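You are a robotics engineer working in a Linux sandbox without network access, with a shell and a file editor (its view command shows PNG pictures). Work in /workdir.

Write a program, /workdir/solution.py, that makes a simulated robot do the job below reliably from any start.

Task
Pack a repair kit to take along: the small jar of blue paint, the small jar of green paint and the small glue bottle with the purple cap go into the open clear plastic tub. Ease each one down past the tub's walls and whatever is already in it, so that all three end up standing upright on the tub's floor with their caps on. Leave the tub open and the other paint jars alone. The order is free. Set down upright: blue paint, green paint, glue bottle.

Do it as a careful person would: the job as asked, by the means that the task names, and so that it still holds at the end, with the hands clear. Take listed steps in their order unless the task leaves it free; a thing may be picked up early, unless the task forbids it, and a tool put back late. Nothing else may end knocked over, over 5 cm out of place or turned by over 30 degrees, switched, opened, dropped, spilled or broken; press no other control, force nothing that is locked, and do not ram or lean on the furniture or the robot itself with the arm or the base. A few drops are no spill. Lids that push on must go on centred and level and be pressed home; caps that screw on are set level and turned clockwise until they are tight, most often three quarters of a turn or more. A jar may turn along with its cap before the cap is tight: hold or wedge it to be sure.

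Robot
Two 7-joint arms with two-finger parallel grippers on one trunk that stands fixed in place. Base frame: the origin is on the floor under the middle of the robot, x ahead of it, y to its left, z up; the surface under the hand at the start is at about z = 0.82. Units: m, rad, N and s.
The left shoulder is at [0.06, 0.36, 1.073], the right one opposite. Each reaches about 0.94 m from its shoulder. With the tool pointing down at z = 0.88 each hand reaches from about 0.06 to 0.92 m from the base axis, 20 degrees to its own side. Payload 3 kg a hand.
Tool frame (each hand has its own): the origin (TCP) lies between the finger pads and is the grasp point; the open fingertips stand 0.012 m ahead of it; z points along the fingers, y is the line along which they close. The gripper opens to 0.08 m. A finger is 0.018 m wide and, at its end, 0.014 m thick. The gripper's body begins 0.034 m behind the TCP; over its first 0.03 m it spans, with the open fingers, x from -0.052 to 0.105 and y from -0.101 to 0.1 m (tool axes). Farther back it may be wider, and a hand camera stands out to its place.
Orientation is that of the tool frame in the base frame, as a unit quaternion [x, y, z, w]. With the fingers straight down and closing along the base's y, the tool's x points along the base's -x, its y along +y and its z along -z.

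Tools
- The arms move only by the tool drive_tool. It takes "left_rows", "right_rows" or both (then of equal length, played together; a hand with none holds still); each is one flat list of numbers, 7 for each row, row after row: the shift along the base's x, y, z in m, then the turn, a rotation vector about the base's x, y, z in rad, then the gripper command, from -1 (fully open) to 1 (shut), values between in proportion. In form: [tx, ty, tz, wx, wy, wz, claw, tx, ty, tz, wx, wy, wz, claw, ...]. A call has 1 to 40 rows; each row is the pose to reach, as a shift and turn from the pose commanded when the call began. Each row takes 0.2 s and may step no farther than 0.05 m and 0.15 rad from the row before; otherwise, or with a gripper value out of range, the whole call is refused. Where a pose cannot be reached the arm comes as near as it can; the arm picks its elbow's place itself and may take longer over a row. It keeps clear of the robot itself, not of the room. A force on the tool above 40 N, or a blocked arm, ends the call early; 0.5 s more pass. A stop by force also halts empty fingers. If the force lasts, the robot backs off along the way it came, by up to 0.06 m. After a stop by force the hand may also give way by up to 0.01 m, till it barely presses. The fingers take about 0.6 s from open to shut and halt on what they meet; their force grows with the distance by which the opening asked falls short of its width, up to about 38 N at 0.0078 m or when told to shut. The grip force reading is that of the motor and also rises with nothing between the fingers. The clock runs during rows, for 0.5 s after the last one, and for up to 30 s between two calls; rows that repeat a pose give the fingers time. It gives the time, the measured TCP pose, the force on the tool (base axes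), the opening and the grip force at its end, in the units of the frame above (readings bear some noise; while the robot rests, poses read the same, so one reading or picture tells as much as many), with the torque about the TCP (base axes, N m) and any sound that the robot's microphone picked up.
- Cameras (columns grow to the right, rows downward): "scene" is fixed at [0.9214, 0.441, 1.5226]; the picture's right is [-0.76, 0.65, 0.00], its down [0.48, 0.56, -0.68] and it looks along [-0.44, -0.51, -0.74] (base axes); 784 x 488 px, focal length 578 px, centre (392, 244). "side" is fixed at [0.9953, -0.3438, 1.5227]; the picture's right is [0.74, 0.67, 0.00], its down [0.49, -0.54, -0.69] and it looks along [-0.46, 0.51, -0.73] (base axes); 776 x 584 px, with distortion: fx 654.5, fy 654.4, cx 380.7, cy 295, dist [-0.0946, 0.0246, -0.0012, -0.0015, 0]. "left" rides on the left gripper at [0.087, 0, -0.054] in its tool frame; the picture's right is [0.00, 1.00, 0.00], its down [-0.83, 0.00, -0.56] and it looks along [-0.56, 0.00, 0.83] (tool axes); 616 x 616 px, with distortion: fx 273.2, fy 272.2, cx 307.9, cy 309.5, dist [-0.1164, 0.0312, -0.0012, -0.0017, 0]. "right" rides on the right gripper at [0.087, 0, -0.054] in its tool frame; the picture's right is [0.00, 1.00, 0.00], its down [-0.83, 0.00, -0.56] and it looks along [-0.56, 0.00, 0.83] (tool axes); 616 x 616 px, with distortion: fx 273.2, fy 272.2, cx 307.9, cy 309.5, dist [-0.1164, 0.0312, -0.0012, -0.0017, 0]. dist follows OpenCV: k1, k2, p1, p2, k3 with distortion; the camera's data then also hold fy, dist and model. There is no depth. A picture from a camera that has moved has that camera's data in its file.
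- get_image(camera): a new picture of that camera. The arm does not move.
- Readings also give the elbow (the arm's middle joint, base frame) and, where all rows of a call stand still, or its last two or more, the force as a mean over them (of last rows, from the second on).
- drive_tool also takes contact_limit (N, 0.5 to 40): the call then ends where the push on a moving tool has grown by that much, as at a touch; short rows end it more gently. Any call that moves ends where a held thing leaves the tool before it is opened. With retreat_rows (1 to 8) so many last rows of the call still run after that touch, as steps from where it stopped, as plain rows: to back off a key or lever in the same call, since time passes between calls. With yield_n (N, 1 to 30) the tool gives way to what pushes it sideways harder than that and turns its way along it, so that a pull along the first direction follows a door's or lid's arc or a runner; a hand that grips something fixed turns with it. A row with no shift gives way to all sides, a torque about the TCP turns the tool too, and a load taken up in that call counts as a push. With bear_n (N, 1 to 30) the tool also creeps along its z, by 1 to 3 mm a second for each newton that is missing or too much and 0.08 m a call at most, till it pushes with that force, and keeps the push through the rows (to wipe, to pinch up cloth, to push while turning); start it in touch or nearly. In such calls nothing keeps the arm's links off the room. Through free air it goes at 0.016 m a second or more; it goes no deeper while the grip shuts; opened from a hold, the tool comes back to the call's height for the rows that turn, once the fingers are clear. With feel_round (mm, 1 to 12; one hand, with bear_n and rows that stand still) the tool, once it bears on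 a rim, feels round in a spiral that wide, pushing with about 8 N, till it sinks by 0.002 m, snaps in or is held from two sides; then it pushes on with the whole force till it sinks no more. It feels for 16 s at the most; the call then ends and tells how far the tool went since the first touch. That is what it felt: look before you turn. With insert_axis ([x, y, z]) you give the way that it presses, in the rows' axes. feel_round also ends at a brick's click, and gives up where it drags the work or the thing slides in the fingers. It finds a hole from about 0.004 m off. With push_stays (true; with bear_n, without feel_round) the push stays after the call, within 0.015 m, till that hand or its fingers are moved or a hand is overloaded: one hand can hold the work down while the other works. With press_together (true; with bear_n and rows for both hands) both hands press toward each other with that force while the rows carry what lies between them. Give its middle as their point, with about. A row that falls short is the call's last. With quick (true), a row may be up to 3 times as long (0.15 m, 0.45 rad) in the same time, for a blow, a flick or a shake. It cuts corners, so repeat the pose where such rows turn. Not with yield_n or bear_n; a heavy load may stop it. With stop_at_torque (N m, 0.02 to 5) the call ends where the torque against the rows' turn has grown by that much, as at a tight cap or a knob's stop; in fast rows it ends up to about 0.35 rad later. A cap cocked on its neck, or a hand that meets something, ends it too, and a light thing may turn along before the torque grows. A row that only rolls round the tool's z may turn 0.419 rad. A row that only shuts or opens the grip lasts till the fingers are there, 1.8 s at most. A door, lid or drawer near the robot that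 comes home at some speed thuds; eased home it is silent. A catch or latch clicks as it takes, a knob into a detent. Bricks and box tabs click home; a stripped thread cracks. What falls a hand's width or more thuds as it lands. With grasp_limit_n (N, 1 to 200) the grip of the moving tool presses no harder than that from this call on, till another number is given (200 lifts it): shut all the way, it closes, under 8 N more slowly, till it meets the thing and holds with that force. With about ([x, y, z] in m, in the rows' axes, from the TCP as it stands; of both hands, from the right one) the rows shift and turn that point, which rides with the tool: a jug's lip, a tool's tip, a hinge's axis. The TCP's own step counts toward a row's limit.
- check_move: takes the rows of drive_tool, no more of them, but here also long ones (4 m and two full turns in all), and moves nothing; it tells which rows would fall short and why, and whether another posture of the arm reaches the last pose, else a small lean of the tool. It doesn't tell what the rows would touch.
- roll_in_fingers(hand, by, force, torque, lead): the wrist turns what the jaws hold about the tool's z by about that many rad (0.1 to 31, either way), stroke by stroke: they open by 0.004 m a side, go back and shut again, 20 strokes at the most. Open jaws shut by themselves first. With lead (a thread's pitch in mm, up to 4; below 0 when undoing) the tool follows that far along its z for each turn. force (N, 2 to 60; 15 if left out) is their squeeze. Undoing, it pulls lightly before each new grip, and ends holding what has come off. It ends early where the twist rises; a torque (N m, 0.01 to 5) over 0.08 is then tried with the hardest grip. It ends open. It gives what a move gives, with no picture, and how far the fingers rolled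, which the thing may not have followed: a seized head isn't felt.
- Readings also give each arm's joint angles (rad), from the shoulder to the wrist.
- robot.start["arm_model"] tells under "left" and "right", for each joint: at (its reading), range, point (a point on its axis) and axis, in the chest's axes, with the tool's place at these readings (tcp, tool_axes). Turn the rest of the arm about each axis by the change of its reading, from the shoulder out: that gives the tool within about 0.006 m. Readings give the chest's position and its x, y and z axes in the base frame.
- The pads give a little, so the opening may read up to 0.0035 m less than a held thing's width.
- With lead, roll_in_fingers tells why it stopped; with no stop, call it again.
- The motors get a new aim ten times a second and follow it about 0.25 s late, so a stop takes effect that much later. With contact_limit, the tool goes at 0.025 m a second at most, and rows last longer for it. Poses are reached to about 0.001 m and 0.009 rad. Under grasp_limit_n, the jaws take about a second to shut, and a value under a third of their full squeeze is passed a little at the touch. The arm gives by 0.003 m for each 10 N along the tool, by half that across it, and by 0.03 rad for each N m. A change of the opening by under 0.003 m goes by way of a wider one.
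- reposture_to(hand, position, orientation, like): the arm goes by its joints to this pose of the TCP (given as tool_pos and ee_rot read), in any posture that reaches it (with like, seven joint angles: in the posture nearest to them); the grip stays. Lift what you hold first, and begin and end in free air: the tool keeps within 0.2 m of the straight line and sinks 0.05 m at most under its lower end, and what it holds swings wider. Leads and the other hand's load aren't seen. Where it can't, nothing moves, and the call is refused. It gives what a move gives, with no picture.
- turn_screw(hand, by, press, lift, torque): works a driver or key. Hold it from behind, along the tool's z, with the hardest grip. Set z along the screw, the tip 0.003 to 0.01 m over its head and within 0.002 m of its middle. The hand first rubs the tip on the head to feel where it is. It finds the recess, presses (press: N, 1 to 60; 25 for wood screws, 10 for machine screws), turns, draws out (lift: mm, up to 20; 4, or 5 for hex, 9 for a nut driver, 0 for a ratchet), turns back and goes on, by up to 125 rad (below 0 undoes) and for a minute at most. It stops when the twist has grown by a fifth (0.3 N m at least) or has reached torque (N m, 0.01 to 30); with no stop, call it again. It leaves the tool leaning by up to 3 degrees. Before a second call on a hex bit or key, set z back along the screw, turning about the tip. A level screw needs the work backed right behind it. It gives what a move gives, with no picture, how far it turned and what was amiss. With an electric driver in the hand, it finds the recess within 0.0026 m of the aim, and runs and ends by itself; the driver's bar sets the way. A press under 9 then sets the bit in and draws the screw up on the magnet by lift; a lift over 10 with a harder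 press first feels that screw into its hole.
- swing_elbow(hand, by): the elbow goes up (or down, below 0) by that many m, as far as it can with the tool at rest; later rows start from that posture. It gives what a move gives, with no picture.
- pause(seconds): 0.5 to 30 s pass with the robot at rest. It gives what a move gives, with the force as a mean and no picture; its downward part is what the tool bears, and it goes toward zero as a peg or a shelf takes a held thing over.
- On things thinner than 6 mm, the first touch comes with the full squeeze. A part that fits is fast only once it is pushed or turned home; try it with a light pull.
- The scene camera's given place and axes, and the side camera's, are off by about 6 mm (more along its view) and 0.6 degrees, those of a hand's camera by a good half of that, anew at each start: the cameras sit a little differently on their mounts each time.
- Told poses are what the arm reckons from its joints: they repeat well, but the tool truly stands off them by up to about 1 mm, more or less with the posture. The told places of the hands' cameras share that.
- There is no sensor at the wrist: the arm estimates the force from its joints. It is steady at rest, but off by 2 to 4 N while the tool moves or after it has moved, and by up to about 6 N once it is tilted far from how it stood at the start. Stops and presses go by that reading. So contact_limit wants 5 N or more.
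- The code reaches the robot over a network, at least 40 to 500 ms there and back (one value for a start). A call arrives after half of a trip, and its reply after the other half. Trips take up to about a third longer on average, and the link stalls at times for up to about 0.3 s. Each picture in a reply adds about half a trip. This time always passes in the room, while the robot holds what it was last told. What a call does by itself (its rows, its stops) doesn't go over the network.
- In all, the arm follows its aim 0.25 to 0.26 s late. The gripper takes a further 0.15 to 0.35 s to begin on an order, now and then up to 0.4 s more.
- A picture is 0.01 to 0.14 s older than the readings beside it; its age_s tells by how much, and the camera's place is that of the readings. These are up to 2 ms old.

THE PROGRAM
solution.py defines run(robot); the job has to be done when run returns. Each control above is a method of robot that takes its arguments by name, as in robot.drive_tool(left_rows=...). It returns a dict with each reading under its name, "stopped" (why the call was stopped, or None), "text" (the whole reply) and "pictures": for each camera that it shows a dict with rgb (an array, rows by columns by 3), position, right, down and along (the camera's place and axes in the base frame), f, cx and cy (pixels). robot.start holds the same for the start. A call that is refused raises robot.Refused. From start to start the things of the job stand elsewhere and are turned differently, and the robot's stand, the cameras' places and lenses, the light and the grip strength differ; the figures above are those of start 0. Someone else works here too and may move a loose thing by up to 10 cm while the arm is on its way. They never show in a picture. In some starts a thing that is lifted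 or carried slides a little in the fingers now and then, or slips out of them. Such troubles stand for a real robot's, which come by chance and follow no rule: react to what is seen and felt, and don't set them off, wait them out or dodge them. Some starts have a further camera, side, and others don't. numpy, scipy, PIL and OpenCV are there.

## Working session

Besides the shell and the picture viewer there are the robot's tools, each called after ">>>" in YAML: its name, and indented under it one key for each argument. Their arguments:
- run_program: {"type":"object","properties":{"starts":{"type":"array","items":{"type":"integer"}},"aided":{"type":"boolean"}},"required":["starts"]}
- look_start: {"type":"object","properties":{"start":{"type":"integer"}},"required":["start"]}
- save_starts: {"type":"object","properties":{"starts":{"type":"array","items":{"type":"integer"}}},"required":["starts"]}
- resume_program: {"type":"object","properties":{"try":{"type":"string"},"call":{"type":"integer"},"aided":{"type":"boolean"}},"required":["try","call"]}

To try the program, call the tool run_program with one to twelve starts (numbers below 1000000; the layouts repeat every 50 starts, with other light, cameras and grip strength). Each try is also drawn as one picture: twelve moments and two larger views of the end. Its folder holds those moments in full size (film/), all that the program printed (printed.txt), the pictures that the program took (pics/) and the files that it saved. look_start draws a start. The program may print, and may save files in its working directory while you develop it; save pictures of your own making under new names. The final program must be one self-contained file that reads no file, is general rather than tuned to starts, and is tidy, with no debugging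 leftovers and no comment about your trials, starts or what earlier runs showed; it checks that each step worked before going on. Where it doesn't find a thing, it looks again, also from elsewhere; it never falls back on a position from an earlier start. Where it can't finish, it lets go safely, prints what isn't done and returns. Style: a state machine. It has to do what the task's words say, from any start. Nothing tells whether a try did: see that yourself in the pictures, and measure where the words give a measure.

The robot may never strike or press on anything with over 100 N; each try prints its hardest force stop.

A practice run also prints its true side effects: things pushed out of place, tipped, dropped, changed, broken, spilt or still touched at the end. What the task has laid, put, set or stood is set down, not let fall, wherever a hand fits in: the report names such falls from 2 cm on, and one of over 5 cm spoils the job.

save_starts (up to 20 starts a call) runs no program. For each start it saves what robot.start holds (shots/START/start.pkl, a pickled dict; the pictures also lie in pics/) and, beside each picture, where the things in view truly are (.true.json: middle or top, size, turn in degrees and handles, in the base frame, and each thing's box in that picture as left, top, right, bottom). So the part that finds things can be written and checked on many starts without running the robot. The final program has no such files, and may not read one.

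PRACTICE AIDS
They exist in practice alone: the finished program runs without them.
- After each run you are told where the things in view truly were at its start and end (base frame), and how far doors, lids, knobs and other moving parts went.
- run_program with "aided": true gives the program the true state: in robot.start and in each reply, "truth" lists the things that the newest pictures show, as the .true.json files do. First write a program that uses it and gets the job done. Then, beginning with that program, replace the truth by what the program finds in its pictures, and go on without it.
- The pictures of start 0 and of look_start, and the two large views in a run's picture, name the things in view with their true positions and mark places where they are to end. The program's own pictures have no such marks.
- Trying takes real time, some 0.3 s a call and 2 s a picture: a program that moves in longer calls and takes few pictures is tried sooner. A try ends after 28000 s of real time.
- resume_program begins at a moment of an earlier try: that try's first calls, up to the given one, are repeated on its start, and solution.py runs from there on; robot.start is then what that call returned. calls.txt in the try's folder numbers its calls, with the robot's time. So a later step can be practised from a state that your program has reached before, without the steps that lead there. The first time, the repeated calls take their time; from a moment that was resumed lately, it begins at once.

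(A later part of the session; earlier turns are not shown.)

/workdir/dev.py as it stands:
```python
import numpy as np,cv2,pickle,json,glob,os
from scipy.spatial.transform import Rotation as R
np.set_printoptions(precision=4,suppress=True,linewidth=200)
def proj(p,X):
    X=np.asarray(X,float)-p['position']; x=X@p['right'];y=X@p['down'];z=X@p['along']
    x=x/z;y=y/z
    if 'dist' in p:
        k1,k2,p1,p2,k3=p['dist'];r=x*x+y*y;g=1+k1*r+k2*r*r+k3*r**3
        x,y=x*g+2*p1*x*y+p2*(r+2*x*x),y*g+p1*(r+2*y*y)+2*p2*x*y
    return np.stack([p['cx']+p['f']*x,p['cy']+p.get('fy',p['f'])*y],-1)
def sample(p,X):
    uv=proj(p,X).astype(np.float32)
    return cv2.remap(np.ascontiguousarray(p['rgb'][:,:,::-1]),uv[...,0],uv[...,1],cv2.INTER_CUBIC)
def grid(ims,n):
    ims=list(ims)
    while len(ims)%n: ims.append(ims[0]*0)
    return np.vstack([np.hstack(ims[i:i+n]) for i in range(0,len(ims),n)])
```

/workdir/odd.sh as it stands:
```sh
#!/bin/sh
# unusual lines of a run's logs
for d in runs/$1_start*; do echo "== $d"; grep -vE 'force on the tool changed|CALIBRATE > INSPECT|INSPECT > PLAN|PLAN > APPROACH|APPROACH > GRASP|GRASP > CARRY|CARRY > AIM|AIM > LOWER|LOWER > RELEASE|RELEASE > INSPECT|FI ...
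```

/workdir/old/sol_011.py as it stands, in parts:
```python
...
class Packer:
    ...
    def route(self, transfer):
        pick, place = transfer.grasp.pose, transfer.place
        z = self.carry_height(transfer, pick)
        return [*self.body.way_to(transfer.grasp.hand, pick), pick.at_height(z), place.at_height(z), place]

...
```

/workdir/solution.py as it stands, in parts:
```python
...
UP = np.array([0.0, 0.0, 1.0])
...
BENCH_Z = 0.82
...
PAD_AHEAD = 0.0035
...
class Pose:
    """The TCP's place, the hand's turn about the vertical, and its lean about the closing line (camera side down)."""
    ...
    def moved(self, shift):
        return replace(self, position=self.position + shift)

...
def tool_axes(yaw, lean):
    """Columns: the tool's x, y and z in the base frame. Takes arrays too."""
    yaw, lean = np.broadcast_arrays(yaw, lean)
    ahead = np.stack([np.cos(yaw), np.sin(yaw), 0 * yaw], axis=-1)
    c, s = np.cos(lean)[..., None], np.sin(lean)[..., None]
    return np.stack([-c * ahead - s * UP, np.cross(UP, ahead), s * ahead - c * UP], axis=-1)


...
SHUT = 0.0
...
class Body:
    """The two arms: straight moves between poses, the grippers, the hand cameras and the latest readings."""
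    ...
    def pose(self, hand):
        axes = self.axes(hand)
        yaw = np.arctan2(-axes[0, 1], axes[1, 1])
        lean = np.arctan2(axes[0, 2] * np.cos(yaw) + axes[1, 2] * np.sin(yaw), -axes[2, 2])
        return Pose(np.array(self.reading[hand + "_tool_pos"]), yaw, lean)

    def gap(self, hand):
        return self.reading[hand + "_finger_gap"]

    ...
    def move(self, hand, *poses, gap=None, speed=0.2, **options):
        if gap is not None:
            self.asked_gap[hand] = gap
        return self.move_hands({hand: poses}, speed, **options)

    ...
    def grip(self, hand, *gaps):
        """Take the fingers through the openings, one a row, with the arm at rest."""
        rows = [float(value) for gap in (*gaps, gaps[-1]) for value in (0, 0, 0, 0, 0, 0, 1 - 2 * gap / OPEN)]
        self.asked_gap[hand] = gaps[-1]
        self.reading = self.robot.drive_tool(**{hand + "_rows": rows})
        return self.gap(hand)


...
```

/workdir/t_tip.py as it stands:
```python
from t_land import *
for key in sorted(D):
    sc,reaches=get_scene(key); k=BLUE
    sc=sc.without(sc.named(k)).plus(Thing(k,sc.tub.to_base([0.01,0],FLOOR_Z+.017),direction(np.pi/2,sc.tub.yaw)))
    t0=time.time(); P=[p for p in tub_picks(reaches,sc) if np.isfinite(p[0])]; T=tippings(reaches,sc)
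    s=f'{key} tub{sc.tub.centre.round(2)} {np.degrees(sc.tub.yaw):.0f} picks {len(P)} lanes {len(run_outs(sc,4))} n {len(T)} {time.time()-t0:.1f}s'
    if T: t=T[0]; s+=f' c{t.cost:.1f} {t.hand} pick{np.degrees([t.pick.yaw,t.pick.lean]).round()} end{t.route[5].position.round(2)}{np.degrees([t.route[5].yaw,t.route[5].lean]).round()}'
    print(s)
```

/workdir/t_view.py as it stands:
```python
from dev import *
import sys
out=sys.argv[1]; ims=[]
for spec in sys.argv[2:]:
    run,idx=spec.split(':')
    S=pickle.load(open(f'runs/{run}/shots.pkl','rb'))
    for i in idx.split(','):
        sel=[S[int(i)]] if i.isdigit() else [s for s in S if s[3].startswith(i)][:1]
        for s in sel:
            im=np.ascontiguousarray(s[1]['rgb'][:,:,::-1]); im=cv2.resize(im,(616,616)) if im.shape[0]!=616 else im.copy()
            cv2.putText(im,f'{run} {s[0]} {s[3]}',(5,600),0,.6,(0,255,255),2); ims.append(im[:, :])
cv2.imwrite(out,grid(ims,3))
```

```bash
cd /workdir && ./odd.sh 016 230
```

```text
== runs/016_start2
184.3 RELEASE > SEARCH #17 cpu0.1 
190.0 SEARCH > INSPECT #21 cpu1.0 tub[0.697 0.111]63 blu[0.702 0.079]t90h-117 gre[0.672 0.1  ]t90h60 glu[0.628 0.201] oth[0.659 0.35 ]
265.7 RELEASE > PLAN #28 cpu0.2 
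313.8    stop stopped in row 9 (left hand): the held thing left the tool; the comman [0.7196, 0.1471, 0.9897] [1.3, 1.8, -1.0] 0.0
316.3 CARRY > BACK_OFF #32 cpu0.0 
317.5 BACK_OFF > SEARCH #32 cpu0.0 
322.7 SEARCH > INSPECT #36 cpu1.4 tub[0.697 0.111]63 blu[0.703 0.079]t90h-120 gre[0.672 0.1  ]t90h61 oth[0.659 0.351] glu[0.718 0.15 ]
399.8 RELEASE > SEARCH #43 cpu0.1 
405.5 SEARCH > INSPECT #47 cpu1.0 tub[0.697 0.111]63 blu[0.702 0.08 ]t90h-116 gre[0.672 0.101]t90h59 glu[0.63 0.2 ] oth[0.659 0.351]
477.6    !moved glue bottle [0.74, 0.261, 0.863] -> [0.739, 0.26, 0.902] yaw 95.0 tilt 2
479.5    !moved glue bottle [0.739, 0.26, 0.902] -> [0.774, 0.285, 0.965] yaw 95.0 tilt 2
481.6 RELEASE > SEARCH #54 cpu0.1 
481.6    !moved glue bottle [0.774, 0.285, 0.965] -> [0.7, 0.329, 1.023] yaw 102.0 tilt 2
484.6    !moved glue bottle [0.7, 0.329, 1.023] -> [0.745, 0.194, 1.013] yaw 68.0 tilt 2
487.2 SEARCH > SEARCH #58 cpu1.1 tub[0.698 0.111]63 blu[0.702 0.079]t90h-119 gre[0.672 0.1  ]t90h62 oth[0.659 0.351]
487.2    !moved glue bottle [0.746, 0.194, 1.013] -> [0.65, 0.427, 1.083] yaw 123.0 tilt 2
491.4    !moved glue bottle [0.65, 0.426, 1.083] -> [0.748, 0.171, 1.063] yaw 33.0 tilt 1
495.6    !moved glue bottle [0.748, 0.171, 1.063] -> [0.599, 0.209, 1.003] yaw 103.0 tilt 2
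499.2 SEARCH > SEARCH #64 cpu1.4 tub[0.697 0.111]63 blu[0.703 0.079]t90h-119 gre[0.674 0.099]t90h68 oth[0.659 0.35 ]
499.2    !moved glue bottle [0.599, 0.209, 1.003] -> [0.749, 0.388, 0.982] yaw 83.0 tilt 0
503.2    !moved glue bottle [0.75, 0.388, 0.982] -> [0.777, 0.417, 0.887] yaw 92.0 tilt 44
503.2    !moved glue bottle [0.777, 0.417, 0.887] -> [0.793, 0.436, 0.834] yaw 138.0 tilt 90
508.7 SEARCH > SEARCH #70 cpu1.4 tub[0.698 0.111]62 blu[0.704 0.079]t90h-121 gre[0.674 0.099]t90h66 oth[0.659 0.351]
515.5 SEARCH > INSPECT #74 cpu1.1 tub[0.698 0.111]63 blu[0.703 0.08 ]t90h-118 gre[0.673 0.1  ]t90h61 oth[0.659 0.35 ] glu[0.794 0.439]t90h48
562.8 RELEASE > PLAN #78 cpu0.1 
584.7    stop stopped in row 10 (left hand): the held thing left the tool; the comma [0.7014, 0.4655, 0.9639] [-0.4, 0.8, -1.1] 0.0
588.0 CARRY > BACK_OFF #79 cpu0.0 
589.5 BACK_OFF > SEARCH #79 cpu0.0 
595.9 SEARCH > INSPECT #83 cpu1.1 tub[0.697 0.111]63 blu[0.703 0.08 ]t90h-118 gre[0.675 0.098]t90h65 oth[0.659 0.351] glu[0.694 0.547]t90h91
648.6 RELEASE > PLAN #87 cpu0.2 
695.6 RELEASE > PLAN #90 cpu0.2 
713.2    stop stopped in row 8 (left hand): the held thing left the tool; the comman [0.7308, 0.4207, 0.9698] [0.7, -0.1, -1.3] 0.0
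715.3 CARRY > BACK_OFF #91 cpu0.0 
716.6 BACK_OFF > SEARCH #91 cpu0.0 
722.0 SEARCH > INSPECT #95 cpu1.0 tub[0.697 0.111]63 blu[0.702 0.08 ]t90h-120 gre[0.672 0.1  ]t90h61 oth[0.659 0.351] glu[0.73  0.422]
796.9 RELEASE > SEARCH #102 cpu0.1 
802.5 SEARCH > INSPECT #106 cpu1.0 tub[0.697 0.111]63 blu[0.702 0.08 ]t90h-120 gre[0.672 0.1  ]t90h60 glu[0.63  0.199] oth[0.659 0.351]
880.4 RELEASE > PLAN #113 cpu0.1 
912.9    !moved glue bottle [0.719, 0.147, 0.867] -> [0.719, 0.148, 0.907] yaw 73.0 tilt 4
914.7    !moved glue bottle [0.719, 0.148, 0.907] -> [0.738, 0.09, 0.972] yaw 63.0 tilt 3
916.8 INSPECT > SEARCH #116 cpu0.1 tub[0.699 0.111]62 blu[0.703 0.079]t90h-118 gre[0.677 0.097]t90h64 oth[0.659 0.351] glu[0.719 0.148]
916.8    !moved glue bottle [0.738, 0.09, 0.972] -> [0.7, 0.272, 1.024] yaw 51.0 tilt 2
919.8    !moved glue bottle [0.7, 0.272, 1.024] -> [0.715, 0.146, 1.013] yaw 16.0 tilt 3
922.3 SEARCH > SEARCH #120 cpu0.9 tub[0.698 0.111]63 blu[0.702 0.08 ]t90h-117 gre[0.672 0.1  ]t90h61 oth[0.659 0.351]
922.3    !moved glue bottle [0.715, 0.147, 1.013] -> [0.67, 0.374, 1.083] yaw 71.0 tilt 2
926.3    !moved glue bottle [0.67, 0.374, 1.083] -> [0.694, 0.15, 1.063] yaw -19.0 tilt 3
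930.5    !moved glue bottle [0.694, 0.15, 1.063] -> [0.6, 0.152, 1.003] yaw 51.0 tilt 2
934.0 SEARCH > SEARCH #126 cpu1.3 tub[0.697 0.111]62 blu[0.703 0.079]t90h-120 gre[0.671 0.101]t90h57 oth[0.659 0.35 ]
934.0    !moved glue bottle [0.6, 0.152, 1.003] -> [0.731, 0.334, 0.982] yaw 32.0 tilt 2
938.0    !moved glue bottle [0.731, 0.333, 0.982] -> [0.786, 0.191, 0.994] yaw 52.0 tilt 10
940.6    !moved glue bottle [0.786, 0.191, 0.994] -> [0.638, 0.142, 0.963] yaw 1.0 tilt 2
943.7 SEARCH > SEARCH #132 cpu1.6 tub[0.697 0.112]61 blu[0.703 0.079]t90h-120 gre[0.672 0.1  ]t90h62 oth[0.659 0.351]
943.7    !moved glue bottle [0.638, 0.142, 0.963] -> [0.701, 0.271, 1.022] yaw 51.0 tilt 2
948.0    !moved glue bottle [0.701, 0.271, 1.022] -> [0.713, 0.146, 1.013] yaw 16.0 tilt 2
950.6 SEARCH > INSPECT #136 cpu0.9 tub[0.697 0.11 ]63 blu[0.702 0.08 ]t90h-117 gre[0.672 0.1  ]t90h60 oth[0.659 0.351]
955.3    !moved glue bottle [0.714, 0.146, 1.013] -> [0.709, 0.068, 0.972] yaw 16.0 tilt 2
957.0    !moved glue bottle [0.709, 0.067, 0.972] -> [0.45, 0.451, 1.043] yaw 51.0 tilt 2
```

```bash
cd /workdir && grep -E 'PLAN > APP|LOWER > |GRASP > |check|RELEASE >' runs/016_start2/log.txt | cut -c1-175 | grep -v check | head -70; grep -c check runs/016_start2/log.txt; grep check runs/016_start2/log.txt | head -4
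```

```text
115.6 PLAN > APPROACH #11 cpu2.6 glue bottle right c1.2 h0.066 open0.040 pick[372.  18.] place[402.  18.] goal[0.718 0.148 0.824] tilt0
127.7 GRASP > CARRY #12 cpu0.0 gap 0.0198 dz 0.1 in hand None
141.9 LOWER > RELEASE #13 cpu0.0 gap 0.0198 dz 0.1 in hand [ 8.  0. 26.]
145.6 RELEASE > INSPECT #13 cpu0.0 
156.1 PLAN > APPROACH #14 cpu3.5 glue bottle left c2.1 h0.066 open0.040 pick[382. -10.] place[342. -10.] goal[0.63 0.2  0.82] tilt0
166.2 GRASP > CARRY #15 cpu0.0 gap 0.0198 dz 0.3 in hand None
178.9 LOWER > RELEASE #16 cpu0.0 gap 0.0198 dz 0.5 in hand [-3. -1. 27.]
184.3 RELEASE > SEARCH #17 cpu0.1 
202.8 PLAN > APPROACH #22 cpu2.6 glue bottle left c0.1 h0.066 open0.040 pick[342.   0.] place[382.  -0.] goal[0.718 0.148 0.824] tilt0
216.5 GRASP > CARRY #23 cpu0.0 gap 0.0198 dz -0.6 in hand None
229.3 LOWER > RELEASE #24 cpu0.0 gap 0.0198 dz -0.6 in hand [ 1. -0. 26.]
233.0 RELEASE > INSPECT #24 cpu0.0 
235.1 PLAN > APPROACH #25 cpu3.3 glue bottle left c2.5 h0.066 open0.040 pick[392.   0.] place[352.  -0.] goal[0.74 0.26 0.82] tilt0
247.6 GRASP > CARRY #26 cpu0.0 gap 0.0201 dz 0.7 in hand None
260.5 LOWER > RELEASE #27 cpu0.0 gap 0.0201 dz 0.7 in hand [ 0.  0. 28.]
265.7 RELEASE > PLAN #28 cpu0.2 
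271.4 PLAN > APPROACH #28 cpu2.4 glue bottle left c0.1 h0.066 open0.040 pick[352.   0.] place[382.  -0.] goal[0.718 0.148 0.824] tilt0
283.6 GRASP > CARRY #29 cpu0.0 gap 0.0201 dz -0.2 in hand None
296.1 LOWER > RELEASE #30 cpu0.0 gap 0.0201 dz -0.1 in hand [ 0.  0. 27.]
299.6 RELEASE > INSPECT #30 cpu0.0 
301.8 PLAN > APPROACH #31 cpu3.3 glue bottle left c2.3 h0.066 open0.040 pick[382. -10.] place[352. -10.] goal[0.74 0.26 0.82] tilt0
313.8 GRASP > CARRY #32 cpu0.0 gap 0.0201 dz -0.4 in hand None
329.5 PLAN > APPROACH #37 cpu0.4 glue bottle left c101.6 h0.066 open0.040 pick[272.  10.] place[382.  10.] goal[0.718 0.148 0.824] tilt0
345.7 GRASP > CARRY #38 cpu0.0 gap 0.0201 dz -0.5 in hand None
360.3 LOWER > RELEASE #39 cpu0.0 gap 0.0201 dz -0.6 in hand [ 5.  0. 26.]
363.7 RELEASE > INSPECT #39 cpu0.0 
365.7 PLAN > APPROACH #40 cpu3.3 glue bottle left c2.5 h0.066 open0.040 pick[283.  10.] place[343.  10.] goal[0.63 0.2  0.82] tilt0
380.6 GRASP > CARRY #41 cpu0.0 gap 0.0198 dz -0.2 in hand None
394.1 LOWER > RELEASE #42 cpu0.0 gap 0.0198 dz -0.3 in hand [ 4.  0. 27.]
399.8 RELEASE > SEARCH #43 cpu0.1 
418.4 PLAN > APPROACH #48 cpu2.7 glue bottle left c0.1 h0.066 open0.040 pick[342.   0.] place[382.  -0.] goal[0.718 0.148 0.824] tilt0
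431.0 GRASP > CARRY #49 cpu0.0 gap 0.0198 dz 0.0 in hand None
443.8 LOWER > RELEASE #50 cpu0.0 gap 0.0198 dz -0.2 in hand [ 0. -0. 27.]
447.6 RELEASE > INSPECT #50 cpu0.0 
449.7 PLAN > APPROACH #51 cpu3.4 glue bottle left c2.5 h0.066 open0.040 pick[393.   0.] place[353.  -0.] goal[0.74 0.26 0.82] tilt0
462.7 GRASP > CARRY #52 cpu0.0 gap 0.0198 dz -0.4 in hand None
476.2 LOWER > RELEASE #53 cpu0.0 gap 0.0198 dz 10.6 in hand [ 1. -1. 37.]
481.6 RELEASE > SEARCH #54 cpu0.1 
529.0 PLAN > APPROACH #75 cpu6.4 glue bottle left c8.5 h0.066 open0.040 pick[48.  0.] place[90.  0.] goal[0.7   0.396 0.833] tilt90
544.8 GRASP > CARRY #76 cpu0.0 gap 0.0194 dz 0.3 in hand None
556.8 LOWER > RELEASE #77 cpu0.0 gap 0.0194 dz 0.1 in hand [24. -0.  5.]
562.8 RELEASE > PLAN #78 cpu0.1 
568.8 PLAN > APPROACH #78 cpu4.8 glue bottle left c7.1 h0.066 open0.040 pick[ 90. -45.] place[362.  45.] goal[0.7  0.44 0.82] tilt0
584.7 GRASP > CARRY #79 cpu0.0 gap 0.0198 dz 0.4 in hand None
609.3 PLAN > APPROACH #84 cpu6.9 glue bottle left c10.4 h0.022 open0.047 pick[91. 10.] place[90. 10.] goal[0.72  0.416 0.833] tilt90
626.3 GRASP > CARRY #85 cpu0.0 gap 0.0258 dz -0.0 in hand None
642.4 LOWER > RELEASE #86 cpu0.0 gap 0.0258 dz 0.2 in hand [-18.   0.   8.]
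648.6 RELEASE > PLAN #87 cpu0.2 
654.9 PLAN > APPROACH #87 cpu5.5 glue bottle left c6.8 h0.066 open0.040 pick[ 90. -45.] place[362.  45.] goal[0.73 0.42 0.82] tilt0
675.5 GRASP > CARRY #88 cpu0.0 gap 0.0198 dz 0.3 in hand None
689.8 LOWER > RELEASE #89 cpu0.0 gap 0.0198 dz 1.7 in hand [16.  0. 23.]
695.6 RELEASE > PLAN #90 cpu0.2 
700.9 PLAN > APPROACH #90 cpu2.5 glue bottle left c0.1 h0.066 open0.040 pick[362.   0.] place[382.  -0.] goal[0.718 0.148 0.824] tilt0
713.2 GRASP > CARRY #91 cpu0.0 gap 0.0198 dz 0.2 in hand None
734.6 PLAN > APPROACH #96 cpu2.4 glue bottle left c0.4 h0.066 open0.040 pick[362. -10.] place[372. -10.] goal[0.718 0.148 0.824] tilt0
746.9 GRASP > CARRY #97 cpu0.0 gap 0.0198 dz 0.3 in hand None
760.5 LOWER > RELEASE #98 cpu0.0 gap 0.0198 dz 0.2 in hand [-3.  0. 27.]
764.3 RELEASE > INSPECT #98 cpu0.0 
766.4 PLAN > APPROACH #99 cpu3.1 glue bottle left c2.3 h0.066 open0.040 pick[392.   0.] place[342.  -0.] goal[0.63 0.2  0.82] tilt0
778.8 GRASP > CARRY #100 cpu0.0 gap 0.0198 dz 0.0 in hand None
791.7 LOWER > RELEASE #101 cpu0.0 gap 0.0198 dz 0.1 in hand [-1.  0. 28.]
796.9 RELEASE > SEARCH #102 cpu0.1 
815.3 PLAN > APPROACH #107 cpu2.6 glue bottle left c0.1 h0.066 open0.040 pick[342.   0.] place[382.  -0.] goal[0.718 0.148 0.824] tilt0
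828.3 GRASP > CARRY #108 cpu0.0 gap 0.0198 dz 0.0 in hand None
841.4 LOWER > RELEASE #109 cpu0.0 gap 0.0198 dz 0.1 in hand [ 1. -0. 27.]
844.6 RELEASE > INSPECT #109 cpu0.0 
846.6 PLAN > APPROACH #110 cpu2.9 glue bottle left c2.5 h0.066 open0.040 pick[282.  10.] place[352.  10.] goal[0.74 0.26 0.82] tilt0
861.1 GRASP > CARRY #111 cpu0.0 gap 0.0198 dz 0.5 in hand None
874.8 LOWER > RELEASE #112 cpu0.0 gap 0.0198 dz 0.4 in hand [ 5. -0. 27.]
880.4 RELEASE > PLAN #113 cpu0.1 
0
```

```bash
cd /workdir && python3 t_view.py /tmp/a.png 016_start2:52,53,115 && python3 -c "
from PIL import Image
im=Image.open('/tmp/a.png');print(im.size)"
```

```text
(1848, 616)
```

View /tmp/a.png

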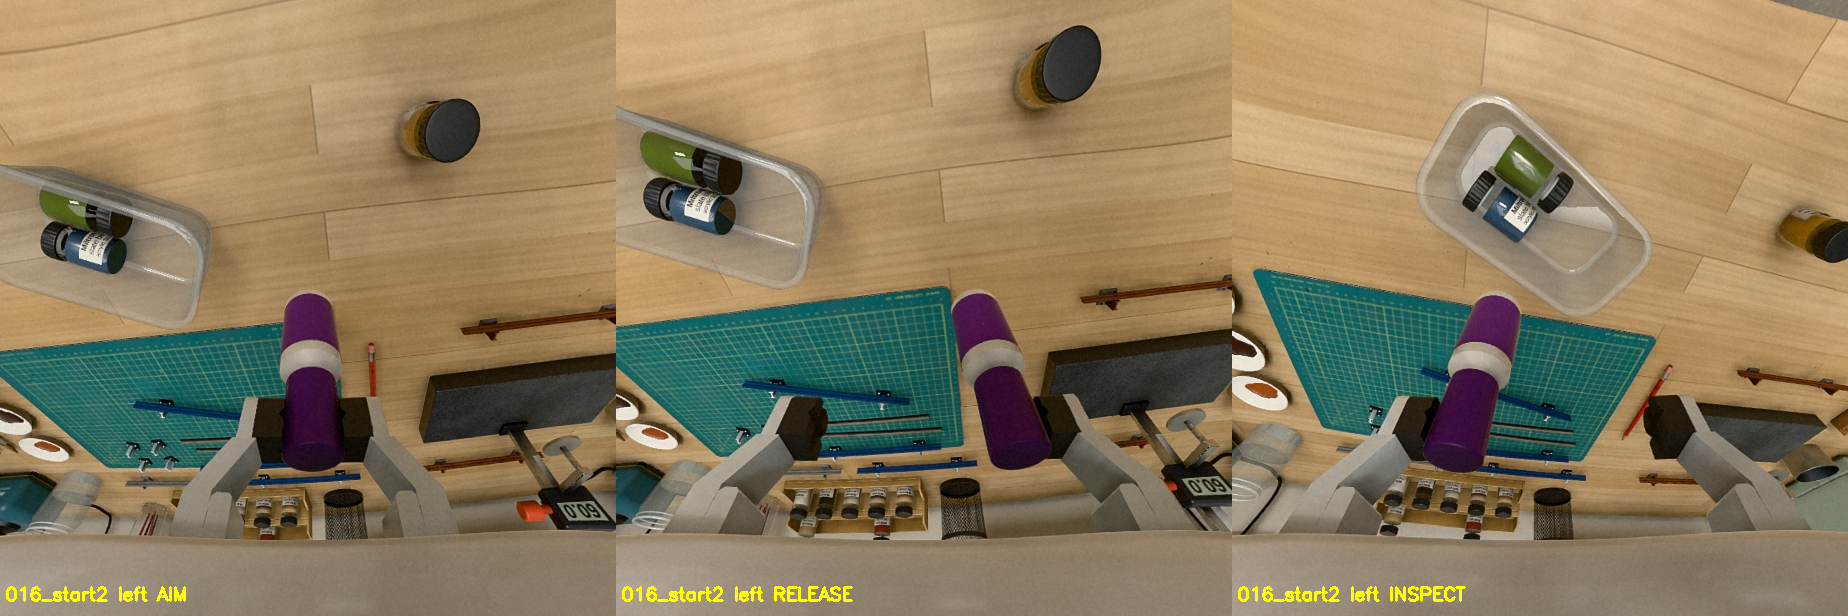

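```bash
cd /workdir && awk '$1>462 && $1<482' runs/016_start2/log.txt | cut -c1-220; awk '$1>880 && $1<917' runs/016_start2/log.txt | cut -c1-220; awk '$2>470 && $2<482 || $2>905 && $2<916' runs/016_start2/calls.txt
```

```text
462.7 GRASP > CARRY #52 cpu0.0 gap 0.0198 dz -0.4 in hand None
467.4 CARRY > AIM #52 cpu0.0 
467.4 AIM > LOWER #53 cpu0.1 
471.3    stop stopped in row 14 (left hand): the force on the tool changed by as muc [0.7409, 0.2595, 0.9001] [-0.6, 1.0, 0.0] 0.0198
474.8    stop stopped in row 4 (left hand): the force on the tool changed by as much [0.7401, 0.2594, 0.9001] [-0.7, 0.5, -0.1] 0.0198
476.2 LOWER > RELEASE #53 cpu0.0 gap 0.0198 dz 10.6 in hand [ 1. -1. 37.]
477.6    !moved glue bottle [0.74, 0.261, 0.863] -> [0.739, 0.26, 0.902] yaw 95.0 tilt 2
479.5    !moved glue bottle [0.739, 0.26, 0.902] -> [0.774, 0.285, 0.965] yaw 95.0 tilt 2
481.6 RELEASE > SEARCH #54 cpu0.1 
481.6    !moved glue bottle [0.774, 0.285, 0.965] -> [0.7, 0.329, 1.023] yaw 102.0 tilt 2
880.4 RELEASE > PLAN #113 cpu0.1 
885.7 PLAN > APPROACH #113 cpu2.0 glue bottle left c0.1 h0.066 open0.040 pick[352.   0.] place[382.  -0.] goal[0.719 0.148 0.824] tilt0
891.7 APPROACH > GRASP #114 cpu0.1 
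898.0 GRASP > CARRY #114 cpu0.0 gap 0.0198 dz 0.2 in hand None
902.7 CARRY > AIM #114 cpu0.0 
902.7 AIM > LOWER #115 cpu0.1 
906.5    stop stopped in row 14 (left hand): the force on the tool changed by as muc [0.7189, 0.148, 0.904] [2.1, 1.6, 1.8] 0.0198
910.0    stop stopped in row 4 (left hand): the force on the tool changed by as much [0.7183, 0.1477, 0.904] [1.9, 1.5, 1.4] 0.0198
911.4 LOWER > RELEASE #115 cpu0.0 gap 0.0198 dz 10.5 in hand [-0.  1. 37.]
912.9    !moved glue bottle [0.719, 0.147, 0.867] -> [0.719, 0.148, 0.907] yaw 73.0 tilt 4
914.7 RELEASE > INSPECT #115 cpu0.0 
914.7    !moved glue bottle [0.719, 0.148, 0.907] -> [0.738, 0.09, 0.972] yaw 63.0 tilt 3
916.8 INSPECT > SEARCH #116 cpu0.1 tub[0.699 0.111]62 blu[0.703 0.079]t90h-118 gre[0.677 0.097]t90h64 oth[0.659 0.351] glu[0.719 0.148]
916.8    !moved glue bottle [0.738, 0.09, 0.972] -> [0.7, 0.272, 1.024] yaw 51.0 tilt 2
222 471.3 s drive_tool
223 474.8 s drive_tool
224 476.2 s drive_tool
225 477.6 s drive_tool
226 479.5 s drive_tool
227 481.6 s drive_tool
228 481.8 s get_image
418 906.5 s drive_tool
419 910.0 s drive_tool
420 911.4 s drive_tool
421 912.9 s drive_tool
422 914.7 s drive_tool
```

```bash
cd /workdir
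grep -hE 'LOWER > RELEASE.*dz ([3-9]|[12][0-9])\.' runs/01[0-4]*/log.txt | head; grep -h '!slid' runs/01[0134]*/log.txt | grep -v 'gap 0.0 ' | cut -c1-150
cat > exp3.py <<'E'
def run(robot):
    B=Body(robot);h='right';log=open('log.txt','w');rng=np.random.default_rng(0)
    def say(*a): print(*a,file=log,flush=True)
    def glue():
        T=[t for t in B.reading['truth'] if t['name']=='super glue bottle']
        if not T: T=[t for t in robot.get_image(camera='scene')['truth'] if t['name']=='super glue bottle']
        return np.array(T[0]['centre']),T[0].get('tilt')
    p,_=glue(); yaw=0.
    B.move(h,Pose(np.r_[p[:2],.96],yaw,0.),gap=.04); robot.get_image(camera=h)
    def at(z,d=0.): return Pose(np.r_[p[:2],z],yaw,0.).moved(d*tool_axes(yaw,0.)[:,1])
    for F,hh in [(F,hh) for F in (200,15) for hh in (.076,.072,.080,.084,.066,.076)]:
      for rep in range(2):
        yaw=rng.uniform(-.6,.6); p,tilt=glue()
        if tilt>20: say('fell');return
        z=BENCH_Z+hh+PAD_AHEAD
        B.move(h,at(z),gap=.04,speed=.08,grasp_limit_n=F); g=B.grip(h,.035,.03,.025,.02,.015,SHUT)
        B.move(h,at(z+.01),at(z),speed=.05); p,_=glue()
        B.grip(h,.025); B.grip(h,.036); q,tilt=glue(); d=(q-p)@tool_axes(yaw,0.)[:,1]
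        say(F,hh,'gap',g,'moved',round(d*1e3,1),tilt)
        if abs(d)>.003:
            for name,act in (('down',lambda:B.move(h,at(z-.012),speed=.02,contact_limit=10)),('twist',lambda:B.move(h,replace(B.pose(h),yaw=yaw+.5),replace(B.pose(h),yaw=yaw),speed=.1)),
                             ('regrip',lambda:(B.grip(h,SHUT),B.grip(h,.036)))):
                act(); a,_=glue(); f=B.reading[h+'_contact_force']; zz=B.pose(h).position[2]-z
                B.grip(h,.046); b,tilt=glue(); dd=np.linalg.norm((b-a)[:2]); B.grip(h,.036)
                say('   ',name,'dz',round(zz*1e3,1),f,'then moved',round(dd*1e3,1),tilt)
                if dd<.002: break
E
cat src/[a-e]_*.py exp3.py > solution.py
```

```text
109.6 LOWER > RELEASE #19 cpu0.0 gap 0.0192 dz 21.6 in hand [ 9.  0. 48.]
115.0 LOWER > RELEASE #22 cpu0.0 gap 0.0306 dz 3.1 in hand [17.  0. 21.]
284.2 LOWER > RELEASE #40 cpu0.0 gap 0.0194 dz 24.9 in hand [14.  1. 50.]
275.6 LOWER > RELEASE #50 cpu0.0 gap 0.0307 dz 3.0 in hand [16.  1. 23.]
126.0 LOWER > RELEASE #19 cpu0.0 gap 0.0194 dz 9.4 in hand [ 1. -2. 37.]
121.3 LOWER > RELEASE #22 cpu0.0 gap 0.0322 dz 6.5 in hand [-5. -0.  8.]
183.9 LOWER > RELEASE #34 cpu0.0 gap 0.0195 dz 25.9 in hand [21.  0. 48.]
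84.2    !slid green paint [-1.  2. 24.] was [ 0.  0. 26.] tilt 0 gap 0.0369 tcp [0.6799, 0.0734, 0.8726] t 85.6
122.6    !slid blue paint [-25.  -3.   6.] was [-25.   1.   6.] tilt 90 gap 0.0367 tcp [0.7802, 0.2513, 0.8428] t 124.4
121.3    !slid green paint [-3. -0. 12.] was [-5. -0.  8.] tilt 90 gap 0.0392 tcp [0.6424, 0.0459, 0.8489] t 122.8
```

>>> run_program:
  starts: [0]
  aided: true

```text
start 0: the program ran to its end; ended at 279 s after 134 calls; force stops 0; side effects: none; picture: runs/017_start0/film.png
truly, at the start (base frame, m): slate blue paint pot middle [0.7, 0.25, 0.845], turned -90.0 degrees; carry box top [0.668, 0.1, 0.824], turned -78.0 degrees; moss green paint pot middle [0.7, -0.13, 0.845], turned -90.0 degrees; super glue bottle middle [0.66, -0.23, 0.862], turned -90.0 degrees; super glue cap middle [0.66, -0.23, 0.892], turned -90.0 degrees; moss green pot lid middle [0.7, -0.13, 0.868], turned -90.0 degrees; yellow ochre pot lid middle [0.66, 0.35, 0.868], turned -90.0 degrees; slate blue pot lid middle [0.7, 0.25, 0.868], turned -90.0 degrees; yellow ochre paint pot middle [0.66, 0.35, 0.845], turned -90.0 degrees; storage tub middle [0.668, 0.1, 0.85], turned -78.0 degrees; pigment dish middle [0.85, -0.24, 0.826], turned -90.0 degrees; lid middle [0.68, -0.5, 0.833], turned -90.0 degrees; primer spray button middle [0.88, -0.535, 0.972], slid to -0.0 (shut 0.0, open 0.003); scouring sponge middle [0.88, -0.43, 0.836]; brown paint dish middle [0.94, -0.24, 0.826], turned -90.0 degrees; red paint brush middle [0.93, -0.31, 0.825], turned 0.0 degrees
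truly, at the end (base frame, m): slate blue paint pot middle [0.7, 0.25, 0.845], turned -90.0 degrees; carry box top [0.668, 0.1, 0.824], turned -78.0 degrees; moss green paint pot middle [0.7, -0.13, 0.845], turned -90.0 degrees; super glue bottle middle [0.659, -0.235, 0.862], turned -93.0 degrees; super glue cap middle [0.659, -0.235, 0.892], turned -93.0 degrees; moss green pot lid middle [0.7, -0.13, 0.868], turned -90.0 degrees; pigment dish middle [0.85, -0.24, 0.826], turned -90.0 degrees; lid middle [0.68, -0.5, 0.833], turned -90.0 degrees; brown paint dish middle [0.94, -0.24, 0.826], turned -90.0 degrees; scouring sponge middle [0.88, -0.43, 0.836]; red paint brush middle [0.93, -0.31, 0.825], turned 0.0 degrees; yellow ochre pot lid middle [0.66, 0.35, 0.868], turned -90.0 degrees; slate blue pot lid middle [0.7, 0.25, 0.868], turned -90.0 degrees; black pigment brush middle [0.93, -0.345, 0.825], turned 0.0 degrees; yellow ochre paint pot middle [0.66, 0.35, 0.845], turned -90.0 degrees; storage tub middle [0.668, 0.1, 0.85], turned -78.0 degrees
truly, parts that move: primer spray button slides from 0 (shut) to 3 (open) mm: -0 at the start, -0 to -0 on the way, -0 at the end
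```

```bash
cd /workdir && cat runs/017_start0/log.txt
```

```text
200 0.076 gap 0.0196 moved 2.0 0
200 0.076 gap 0.0196 moved 0.3 0
200 0.072 gap 0.0198 moved 0.0 0
200 0.072 gap 0.0198 moved 0.0 0
200 0.08 gap 0.0196 moved 0.9 0
200 0.08 gap 0.0196 moved 0.0 0
200 0.084 gap 0.0196 moved 0.0 0
200 0.084 gap 0.0194 moved -1.0 0
200 0.066 gap 0.02 moved 1.0 0
200 0.066 gap 0.0198 moved 0.0 0
200 0.076 gap 0.02 moved -4.1 6
    down dz 0.2 [1.0, -3.2, 5.4] then moved 2.0 5
    twist dz -1.4 [-0.2, -0.9, -1.2] then moved 0.0 0
200 0.076 gap 0.0196 moved -5.0 0
    down dz -11.8 [-1.0, -2.3, 0.4] then moved 0.0 0
15 0.076 gap 0.0202 moved 0.0 0
15 0.076 gap 0.0202 moved 0.0 0
15 0.072 gap 0.02 moved 1.2 0
15 0.072 gap 0.0202 moved 0.0 0
15 0.08 gap 0.0202 moved 0.9 0
15 0.08 gap 0.02 moved 0.0 0
15 0.084 gap 0.0198 moved 0.0 0
15 0.084 gap 0.02 moved -0.1 0
15 0.066 gap 0.0202 moved 0.0 0
15 0.066 gap 0.0202 moved 0.0 0
15 0.076 gap 0.0198 moved -4.1 6
    down dz -12.5 [1.2, -1.8, -0.4] then moved 0.0 0
15 0.076 gap 0.0198 moved 0.0 0
```

```bash
cd /workdir
cat > exp3.py <<'E'
def run(robot):
    B=Body(robot);h='right';log=open('log.txt','w');rng=np.random.default_rng(1);shots=[]
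    def say(*a): print(*a,file=log,flush=True)
    def glue():
        T=[t for t in B.reading['truth'] if t['name']=='super glue bottle']
        if not T: T=[t for t in robot.get_image(camera='scene')['truth'] if t['name']=='super glue bottle']
        return np.array(T[0]['centre']),T[0].get('tilt')
    p,_=glue(); yaw=0.
    B.move(h,Pose(np.r_[p[:2],.96],yaw,0.),gap=.04); robot.get_image(camera=h)
    def at(z,w=0.): return Pose(np.r_[p[:2],z],yaw+w,0.)
    def hangs(z,keep):
        a=robot.get_image(camera=h)['pictures'][h]; q=glue()[0]; B.move(h,at(z+.015),speed=.05); c,t=glue(); r=c[2]-q[2]>.006
        if keep or r: shots.append((a,robot.get_image(camera=h)['pictures'][h],q,r,B.gap(h)))
        B.move(h,at(z),speed=.05,contact_limit=8); return r
    n=0
    for rep in range(50):
        hh=rng.uniform(.073,.079); yaw=rng.uniform(-.6,.6); p,tilt=glue()
        if tilt>20: say('fell');break
        z=BENCH_Z+hh+PAD_AHEAD
        B.move(h,at(z),gap=.04,speed=.08); g=B.grip(h,.035,.03,.025,.02,.015,SHUT)
        B.move(h,at(z+.01),at(z),speed=.05); p,_=glue()
        B.grip(h,.025); r=hangs(z,rep<3)
        say(round(hh,4),round(yaw,2),'gap',g,'HANGS' if r else '')
        if r:
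            acts=[('down',lambda:B.move(h,at(z-.012),speed=.02,contact_limit=8)),
                  ('twist',lambda:(B.move(h,at(z-.002),speed=.02,contact_limit=6),B.move(h,replace(B.pose(h),yaw=yaw+.2),replace(B.pose(h),yaw=yaw-.2),replace(B.pose(h),yaw=yaw),speed=.1))),
                  ('down20',lambda:B.move(h,at(z-.012),speed=.02,contact_limit=20))]
            for name,act in (acts[n%2:]+acts)[:5]:
                act(); f=B.reading[h+'_contact_force']; zz=B.pose(h).position[2]-z; B.move(h,at(z),speed=.05)
                r=hangs(z,False); say('   ',name,'dz',round(zz*1e3,1),f,'HANGS' if r else 'free',glue())
                if not r: break
            n+=1
    import pickle; pickle.dump(shots,open('pairs.pkl','wb'))
E
cat src/[a-e]_*.py exp3.py > solution.py
```

```text
(no output)
```

>>> run_program:
  starts: [0]
  aided: true

```text
start 0: the program ran to its end; ended at 620 s after 361 calls; force stops 0; side effects: none; picture: runs/018_start0/film.png
truly, at the start (base frame, m): slate blue paint pot middle [0.7, 0.25, 0.845], turned -90.0 degrees; carry box top [0.668, 0.1, 0.824], turned -78.0 degrees; moss green paint pot middle [0.7, -0.13, 0.845], turned -90.0 degrees; super glue bottle middle [0.66, -0.23, 0.862], turned -90.0 degrees; super glue cap middle [0.66, -0.23, 0.892], turned -90.0 degrees; moss green pot lid middle [0.7, -0.13, 0.868], turned -90.0 degrees; yellow ochre pot lid middle [0.66, 0.35, 0.868], turned -90.0 degrees; slate blue pot lid middle [0.7, 0.25, 0.868], turned -90.0 degrees; yellow ochre paint pot middle [0.66, 0.35, 0.845], turned -90.0 degrees; storage tub middle [0.668, 0.1, 0.85], turned -78.0 degrees; pigment dish middle [0.85, -0.24, 0.826], turned -90.0 degrees; lid middle [0.68, -0.5, 0.833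], turned -90.0 degrees; primer spray button middle [0.88, -0.535, 0.972], slid to -0.0 (shut 0.0, open 0.003); scouring sponge middle [0.88, -0.43, 0.836]; brown paint dish middle [0.94, -0.24, 0.826], turned -90.0 degrees; red paint brush middle [0.93, -0.31, 0.825], turned 0.0 degrees
truly, at the end (base frame, m): slate blue paint pot middle [0.7, 0.25, 0.845], turned -90.0 degrees; carry box top [0.668, 0.1, 0.824], turned -78.0 degrees; moss green paint pot middle [0.7, -0.13, 0.845], turned -90.0 degrees; super glue bottle middle [0.668, -0.236, 0.862], turned -81.0 degrees; super glue cap middle [0.668, -0.236, 0.892], turned -81.0 degrees; moss green pot lid middle [0.7, -0.13, 0.868], turned -90.0 degrees; pigment dish middle [0.85, -0.24, 0.826], turned -90.0 degrees; lid middle [0.68, -0.5, 0.833], turned -90.0 degrees; brown paint dish middle [0.94, -0.24, 0.826], turned -90.0 degrees; red paint brush middle [0.93, -0.31, 0.825], turned 0.0 degrees; scouring sponge middle [0.88, -0.43, 0.836]; black pigment brush middle [0.93, -0.345, 0.825], turned 0.0 degrees; yellow ochre pot lid middle [0.66, 0.35, 0.868], turned -90.0 degrees; slate blue pot lid middle [0.7, 0.25, 0.868], turned -90.0 degrees; yellow ochre paint pot middle [0.66, 0.35, 0.845], turned -90.0 degrees; storage tub middle [0.668, 0.1, 0.85], turned -78.0 degrees
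truly, parts that move: primer spray button slides from 0 (shut) to 3 (open) mm: -0 at the start, -0 to -0 on the way, -0 at the end
```

```bash
cd /workdir && ls runs | tail -1; grep -E 'HANGS|free|fell' runs/018_start0/log.txt; wc -l runs/018_start0/log.txt
```

```text
018_start0
0.0763 -0.57 gap 0.0196 HANGS
    down dz -0.7 [-0.1, -2.1, -1.9] free (array([ 0.661, -0.232,  0.862]), 0)
51 runs/018_start0/log.txt
```

```bash
cd /workdir && cat > exp4.py <<'E'
def run(robot):
    class R:
        start={'arm_model':{h:{'point':[[0.06,0.36*y,0.0]]} for h,y in(('left',1),('right',-1))},**robot.start}
        def __getattr__(s,n): return getattr(robot,n)
    B=Body(R());h='left';shots=[];B.asked_gap[h]=.025
    def glue():
        T=[t for t in B.reading['truth'] if t['name']=='super glue bottle']
        if not T: T=[t for t in robot.get_image(camera='scene')['truth'] if t['name']=='super glue bottle']
        return np.array(T[0]['centre']),T[0].get('tilt')
    P=B.pose(h)
    def hangs():
        a=robot.get_image(camera=h)['pictures'][h]; q=glue()[0]; B.move(h,P.moved(.015*UP),speed=.05); c,t=glue(); r=c[2]-q[2]>.006
        shots.append((a,robot.get_image(camera=h)['pictures'][h],q,r,B.gap(h)))
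        if r: B.move(h,P,speed=.05,contact_limit=8)
        return r
    r=hangs(); print('first',r)
    acts=[('down',lambda:B.move(h,P.moved(-.012*UP),speed=.02,contact_limit=8)),
          ('twist',lambda:(B.move(h,P.moved(-.002*UP),speed=.02,contact_limit=6),B.move(h,replace(B.pose(h),yaw=P.yaw+.2),replace(B.pose(h),yaw=P.yaw-.2),replace(B.pose(h),yaw=P.yaw),speed=.1))),
          ('down20',lambda:B.move(h,P.moved(-.012*UP),speed=.02,contact_limit=20))]
    for name,act in acts*2:
        if not r: break
        act(); f=B.reading[h+'_contact_force']; zz=B.pose(h).position[2]-P.position[2]; B.move(h,P,speed=.05)
        r=hangs(); print('   ',name,'dz',round(zz*1e3,1),f,'HANGS' if r else 'free',glue())
    import pickle; pickle.dump(shots,open('pairs.pkl','wb'))
E
cat src/[a-e]_*.py exp4.py > solution.py
```

```text
(no output)
```

>>> resume_program:
  try: "016_start2"
  call: 224
  aided: true

```text
start 2: the program ran to its end; ended at 471 s after 3 calls; force stops 0; side effects: super glue tipped; pot moss green tipped; pot slate blue tipped; pot moss green was dropped, not set down; super glue was dropped, not set down; pot slate blue was dropped, not set down; picture: runs/019_start2/film.png
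truly, at the start (base frame, m): slate blue paint pot middle [0.7, 0.25, 0.845], turned -90.0 degrees; carry box top [0.7, 0.11, 0.824], turned 63.0 degrees; moss green paint pot middle [0.7, -0.13, 0.845], turned -90.0 degrees; super glue bottle middle [0.66, -0.23, 0.862], turned -90.0 degrees; super glue cap middle [0.66, -0.23, 0.892], turned -90.0 degrees; slate blue pot lid middle [0.7, 0.25, 0.868], turned -90.0 degrees; yellow ochre pot lid middle [0.66, 0.35, 0.868], turned -90.0 degrees; yellow ochre paint pot middle [0.66, 0.35, 0.845], turned -90.0 degrees; storage tub middle [0.7, 0.11, 0.85], turned 63.0 degrees; moss green pot lid middle [0.7, -0.13, 0.868], turned -90.0 degrees; lid middle [0.68, -0.5, 0.833], turned -90.0 degrees; pigment dish middle [0.85, -0.24, 0.826], turned -90.0 degrees; primer spray button middle [0.88, -0.535, 0.972], slid to -0.0 (shut 0.0, open 0.003); scouring sponge middle [0.88, -0.43, 0.836]; pencil middle [0.94, 0.315, 0.824], turned 2.0 degrees; glued barrier rail middle [0.94, 0.109, 0.836], turned -106.0 degrees
truly, at the end (base frame, m): slate blue paint pot middle [0.704, 0.081, 0.841], turned 153.0 degrees; carry box top [0.699, 0.11, 0.824], turned 63.0 degrees; moss green paint pot middle [0.673, 0.098, 0.841], turned 154.0 degrees; super glue bottle middle [0.63, 0.266, 0.834], turned -163.0 degrees; yellow ochre pot lid middle [0.66, 0.35, 0.868], turned -90.0 degrees; yellow ochre paint pot middle [0.66, 0.35, 0.845], turned -90.0 degrees; super glue cap middle [0.622, 0.294, 0.834], turned -163.0 degrees; moss green pot lid middle [0.683, 0.118, 0.841], turned 154.0 degrees; storage tub middle [0.699, 0.11, 0.85], turned 63.0 degrees; slate blue pot lid middle [0.694, 0.061, 0.841], turned 153.0 degrees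; pencil middle [0.94, 0.315, 0.824], turned 2.0 degrees; glued barrier post middle [0.966, 0.176, 0.832], turned -106.0 degrees; glued barrier rail middle [0.94, 0.109, 0.836], turned -106.0 degrees; rusty model barrier middle [0.85, 0.51, 0.829], turned -90.0 degrees; glued barrier post middle [0.93, 0.042, 0.832], turned -100.0 degrees; cutting mat middle [0.965, 0.05, 0.821], turned -90.0 degrees
truly, parts that move: primer spray button slides from 0 (shut) to 3 (open) mm: -0 at the start, -0 to -0 on the way, -0 at the end
first False
```

>>> resume_program:
  try: "016_start2"
  call: 420
  aided: true

```text
start 2: the program ran to its end; ended at 899 s after 3 calls; force stops 1, the hardest at 40 N; side effects: super glue tipped; pot moss green tipped; pot slate blue tipped; pot moss green was dropped, not set down; super glue was dropped, not set down; pot slate blue was dropped, not set down; picture: runs/020_start2/film.png
truly, at the start (base frame, m): slate blue paint pot middle [0.7, 0.25, 0.845], turned -90.0 degrees; carry box top [0.7, 0.11, 0.824], turned 63.0 degrees; moss green paint pot middle [0.7, -0.13, 0.845], turned -90.0 degrees; super glue bottle middle [0.66, -0.23, 0.862], turned -90.0 degrees; super glue cap middle [0.66, -0.23, 0.892], turned -90.0 degrees; slate blue pot lid middle [0.7, 0.25, 0.868], turned -90.0 degrees; yellow ochre pot lid middle [0.66, 0.35, 0.868], turned -90.0 degrees; yellow ochre paint pot middle [0.66, 0.35, 0.845], turned -90.0 degrees; storage tub middle [0.7, 0.11, 0.85], turned 63.0 degrees; moss green pot lid middle [0.7, -0.13, 0.868], turned -90.0 degrees; lid middle [0.68, -0.5, 0.833], turned -90.0 degrees; pigment dish middle [0.85, -0.24, 0.826], turned -90.0 degrees; primer spray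 button middle [0.88, -0.535, 0.972], slid to -0.0 (shut 0.0, open 0.003); scouring sponge middle [0.88, -0.43, 0.836]; pencil middle [0.94, 0.315, 0.824], turned 2.0 degrees; glued barrier rail middle [0.94, 0.109, 0.836], turned -106.0 degrees
truly, at the end (base frame, m): slate blue paint pot middle [0.704, 0.081, 0.841], turned 153.0 degrees; carry box top [0.699, 0.11, 0.824], turned 63.0 degrees; moss green paint pot middle [0.673, 0.098, 0.841], turned 154.0 degrees; super glue bottle middle [0.63, 0.266, 0.834], turned -163.0 degrees; storage tub middle [0.699, 0.11, 0.85], turned 63.0 degrees; moss green pot lid middle [0.683, 0.118, 0.841], turned 154.0 degrees; slate blue pot lid middle [0.694, 0.061, 0.841], turned 153.0 degrees; super glue cap middle [0.622, 0.294, 0.834], turned -163.0 degrees; yellow ochre pot lid middle [0.66, 0.35, 0.868], turned -90.0 degrees; yellow ochre paint pot middle [0.66, 0.35, 0.845], turned -90.0 degrees; glued barrier rail middle [0.94, 0.109, 0.836], turned -106.0 degrees; glued barrier post middle [0.93, 0.042, 0.832], turned -100.0 degrees; glued barrier post middle [0.966, 0.176, 0.832], turned -106.0 degrees; cutting mat middle [0.965, 0.05, 0.821], turned -90.0 degrees; pencil middle [0.94, 0.315, 0.824], turned 2.0 degrees; barrier rail middle [1.022, 0.125, 0.825], turned -89.0 degrees
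truly, parts that move: primer spray button slides from 0 (shut) to 3 (open) mm: -0 at the start, -0 to -0 on the way, -0 at the end; height gauge head slides from 0 (shut) to 95 (open) mm: 60 at the start, 60 to 60 on the way, 60 at the end
first False
```

```bash
cd /workdir
sed -i 's/hh=rng.uniform(.073,.079)/hh=rng.uniform(.0757,.0767)/; s/for rep in range(50)/for rep in range(45)/' exp3.py && cat src/[a-e]_*.py exp3.py > solution.py
```

```text
(no output)
```

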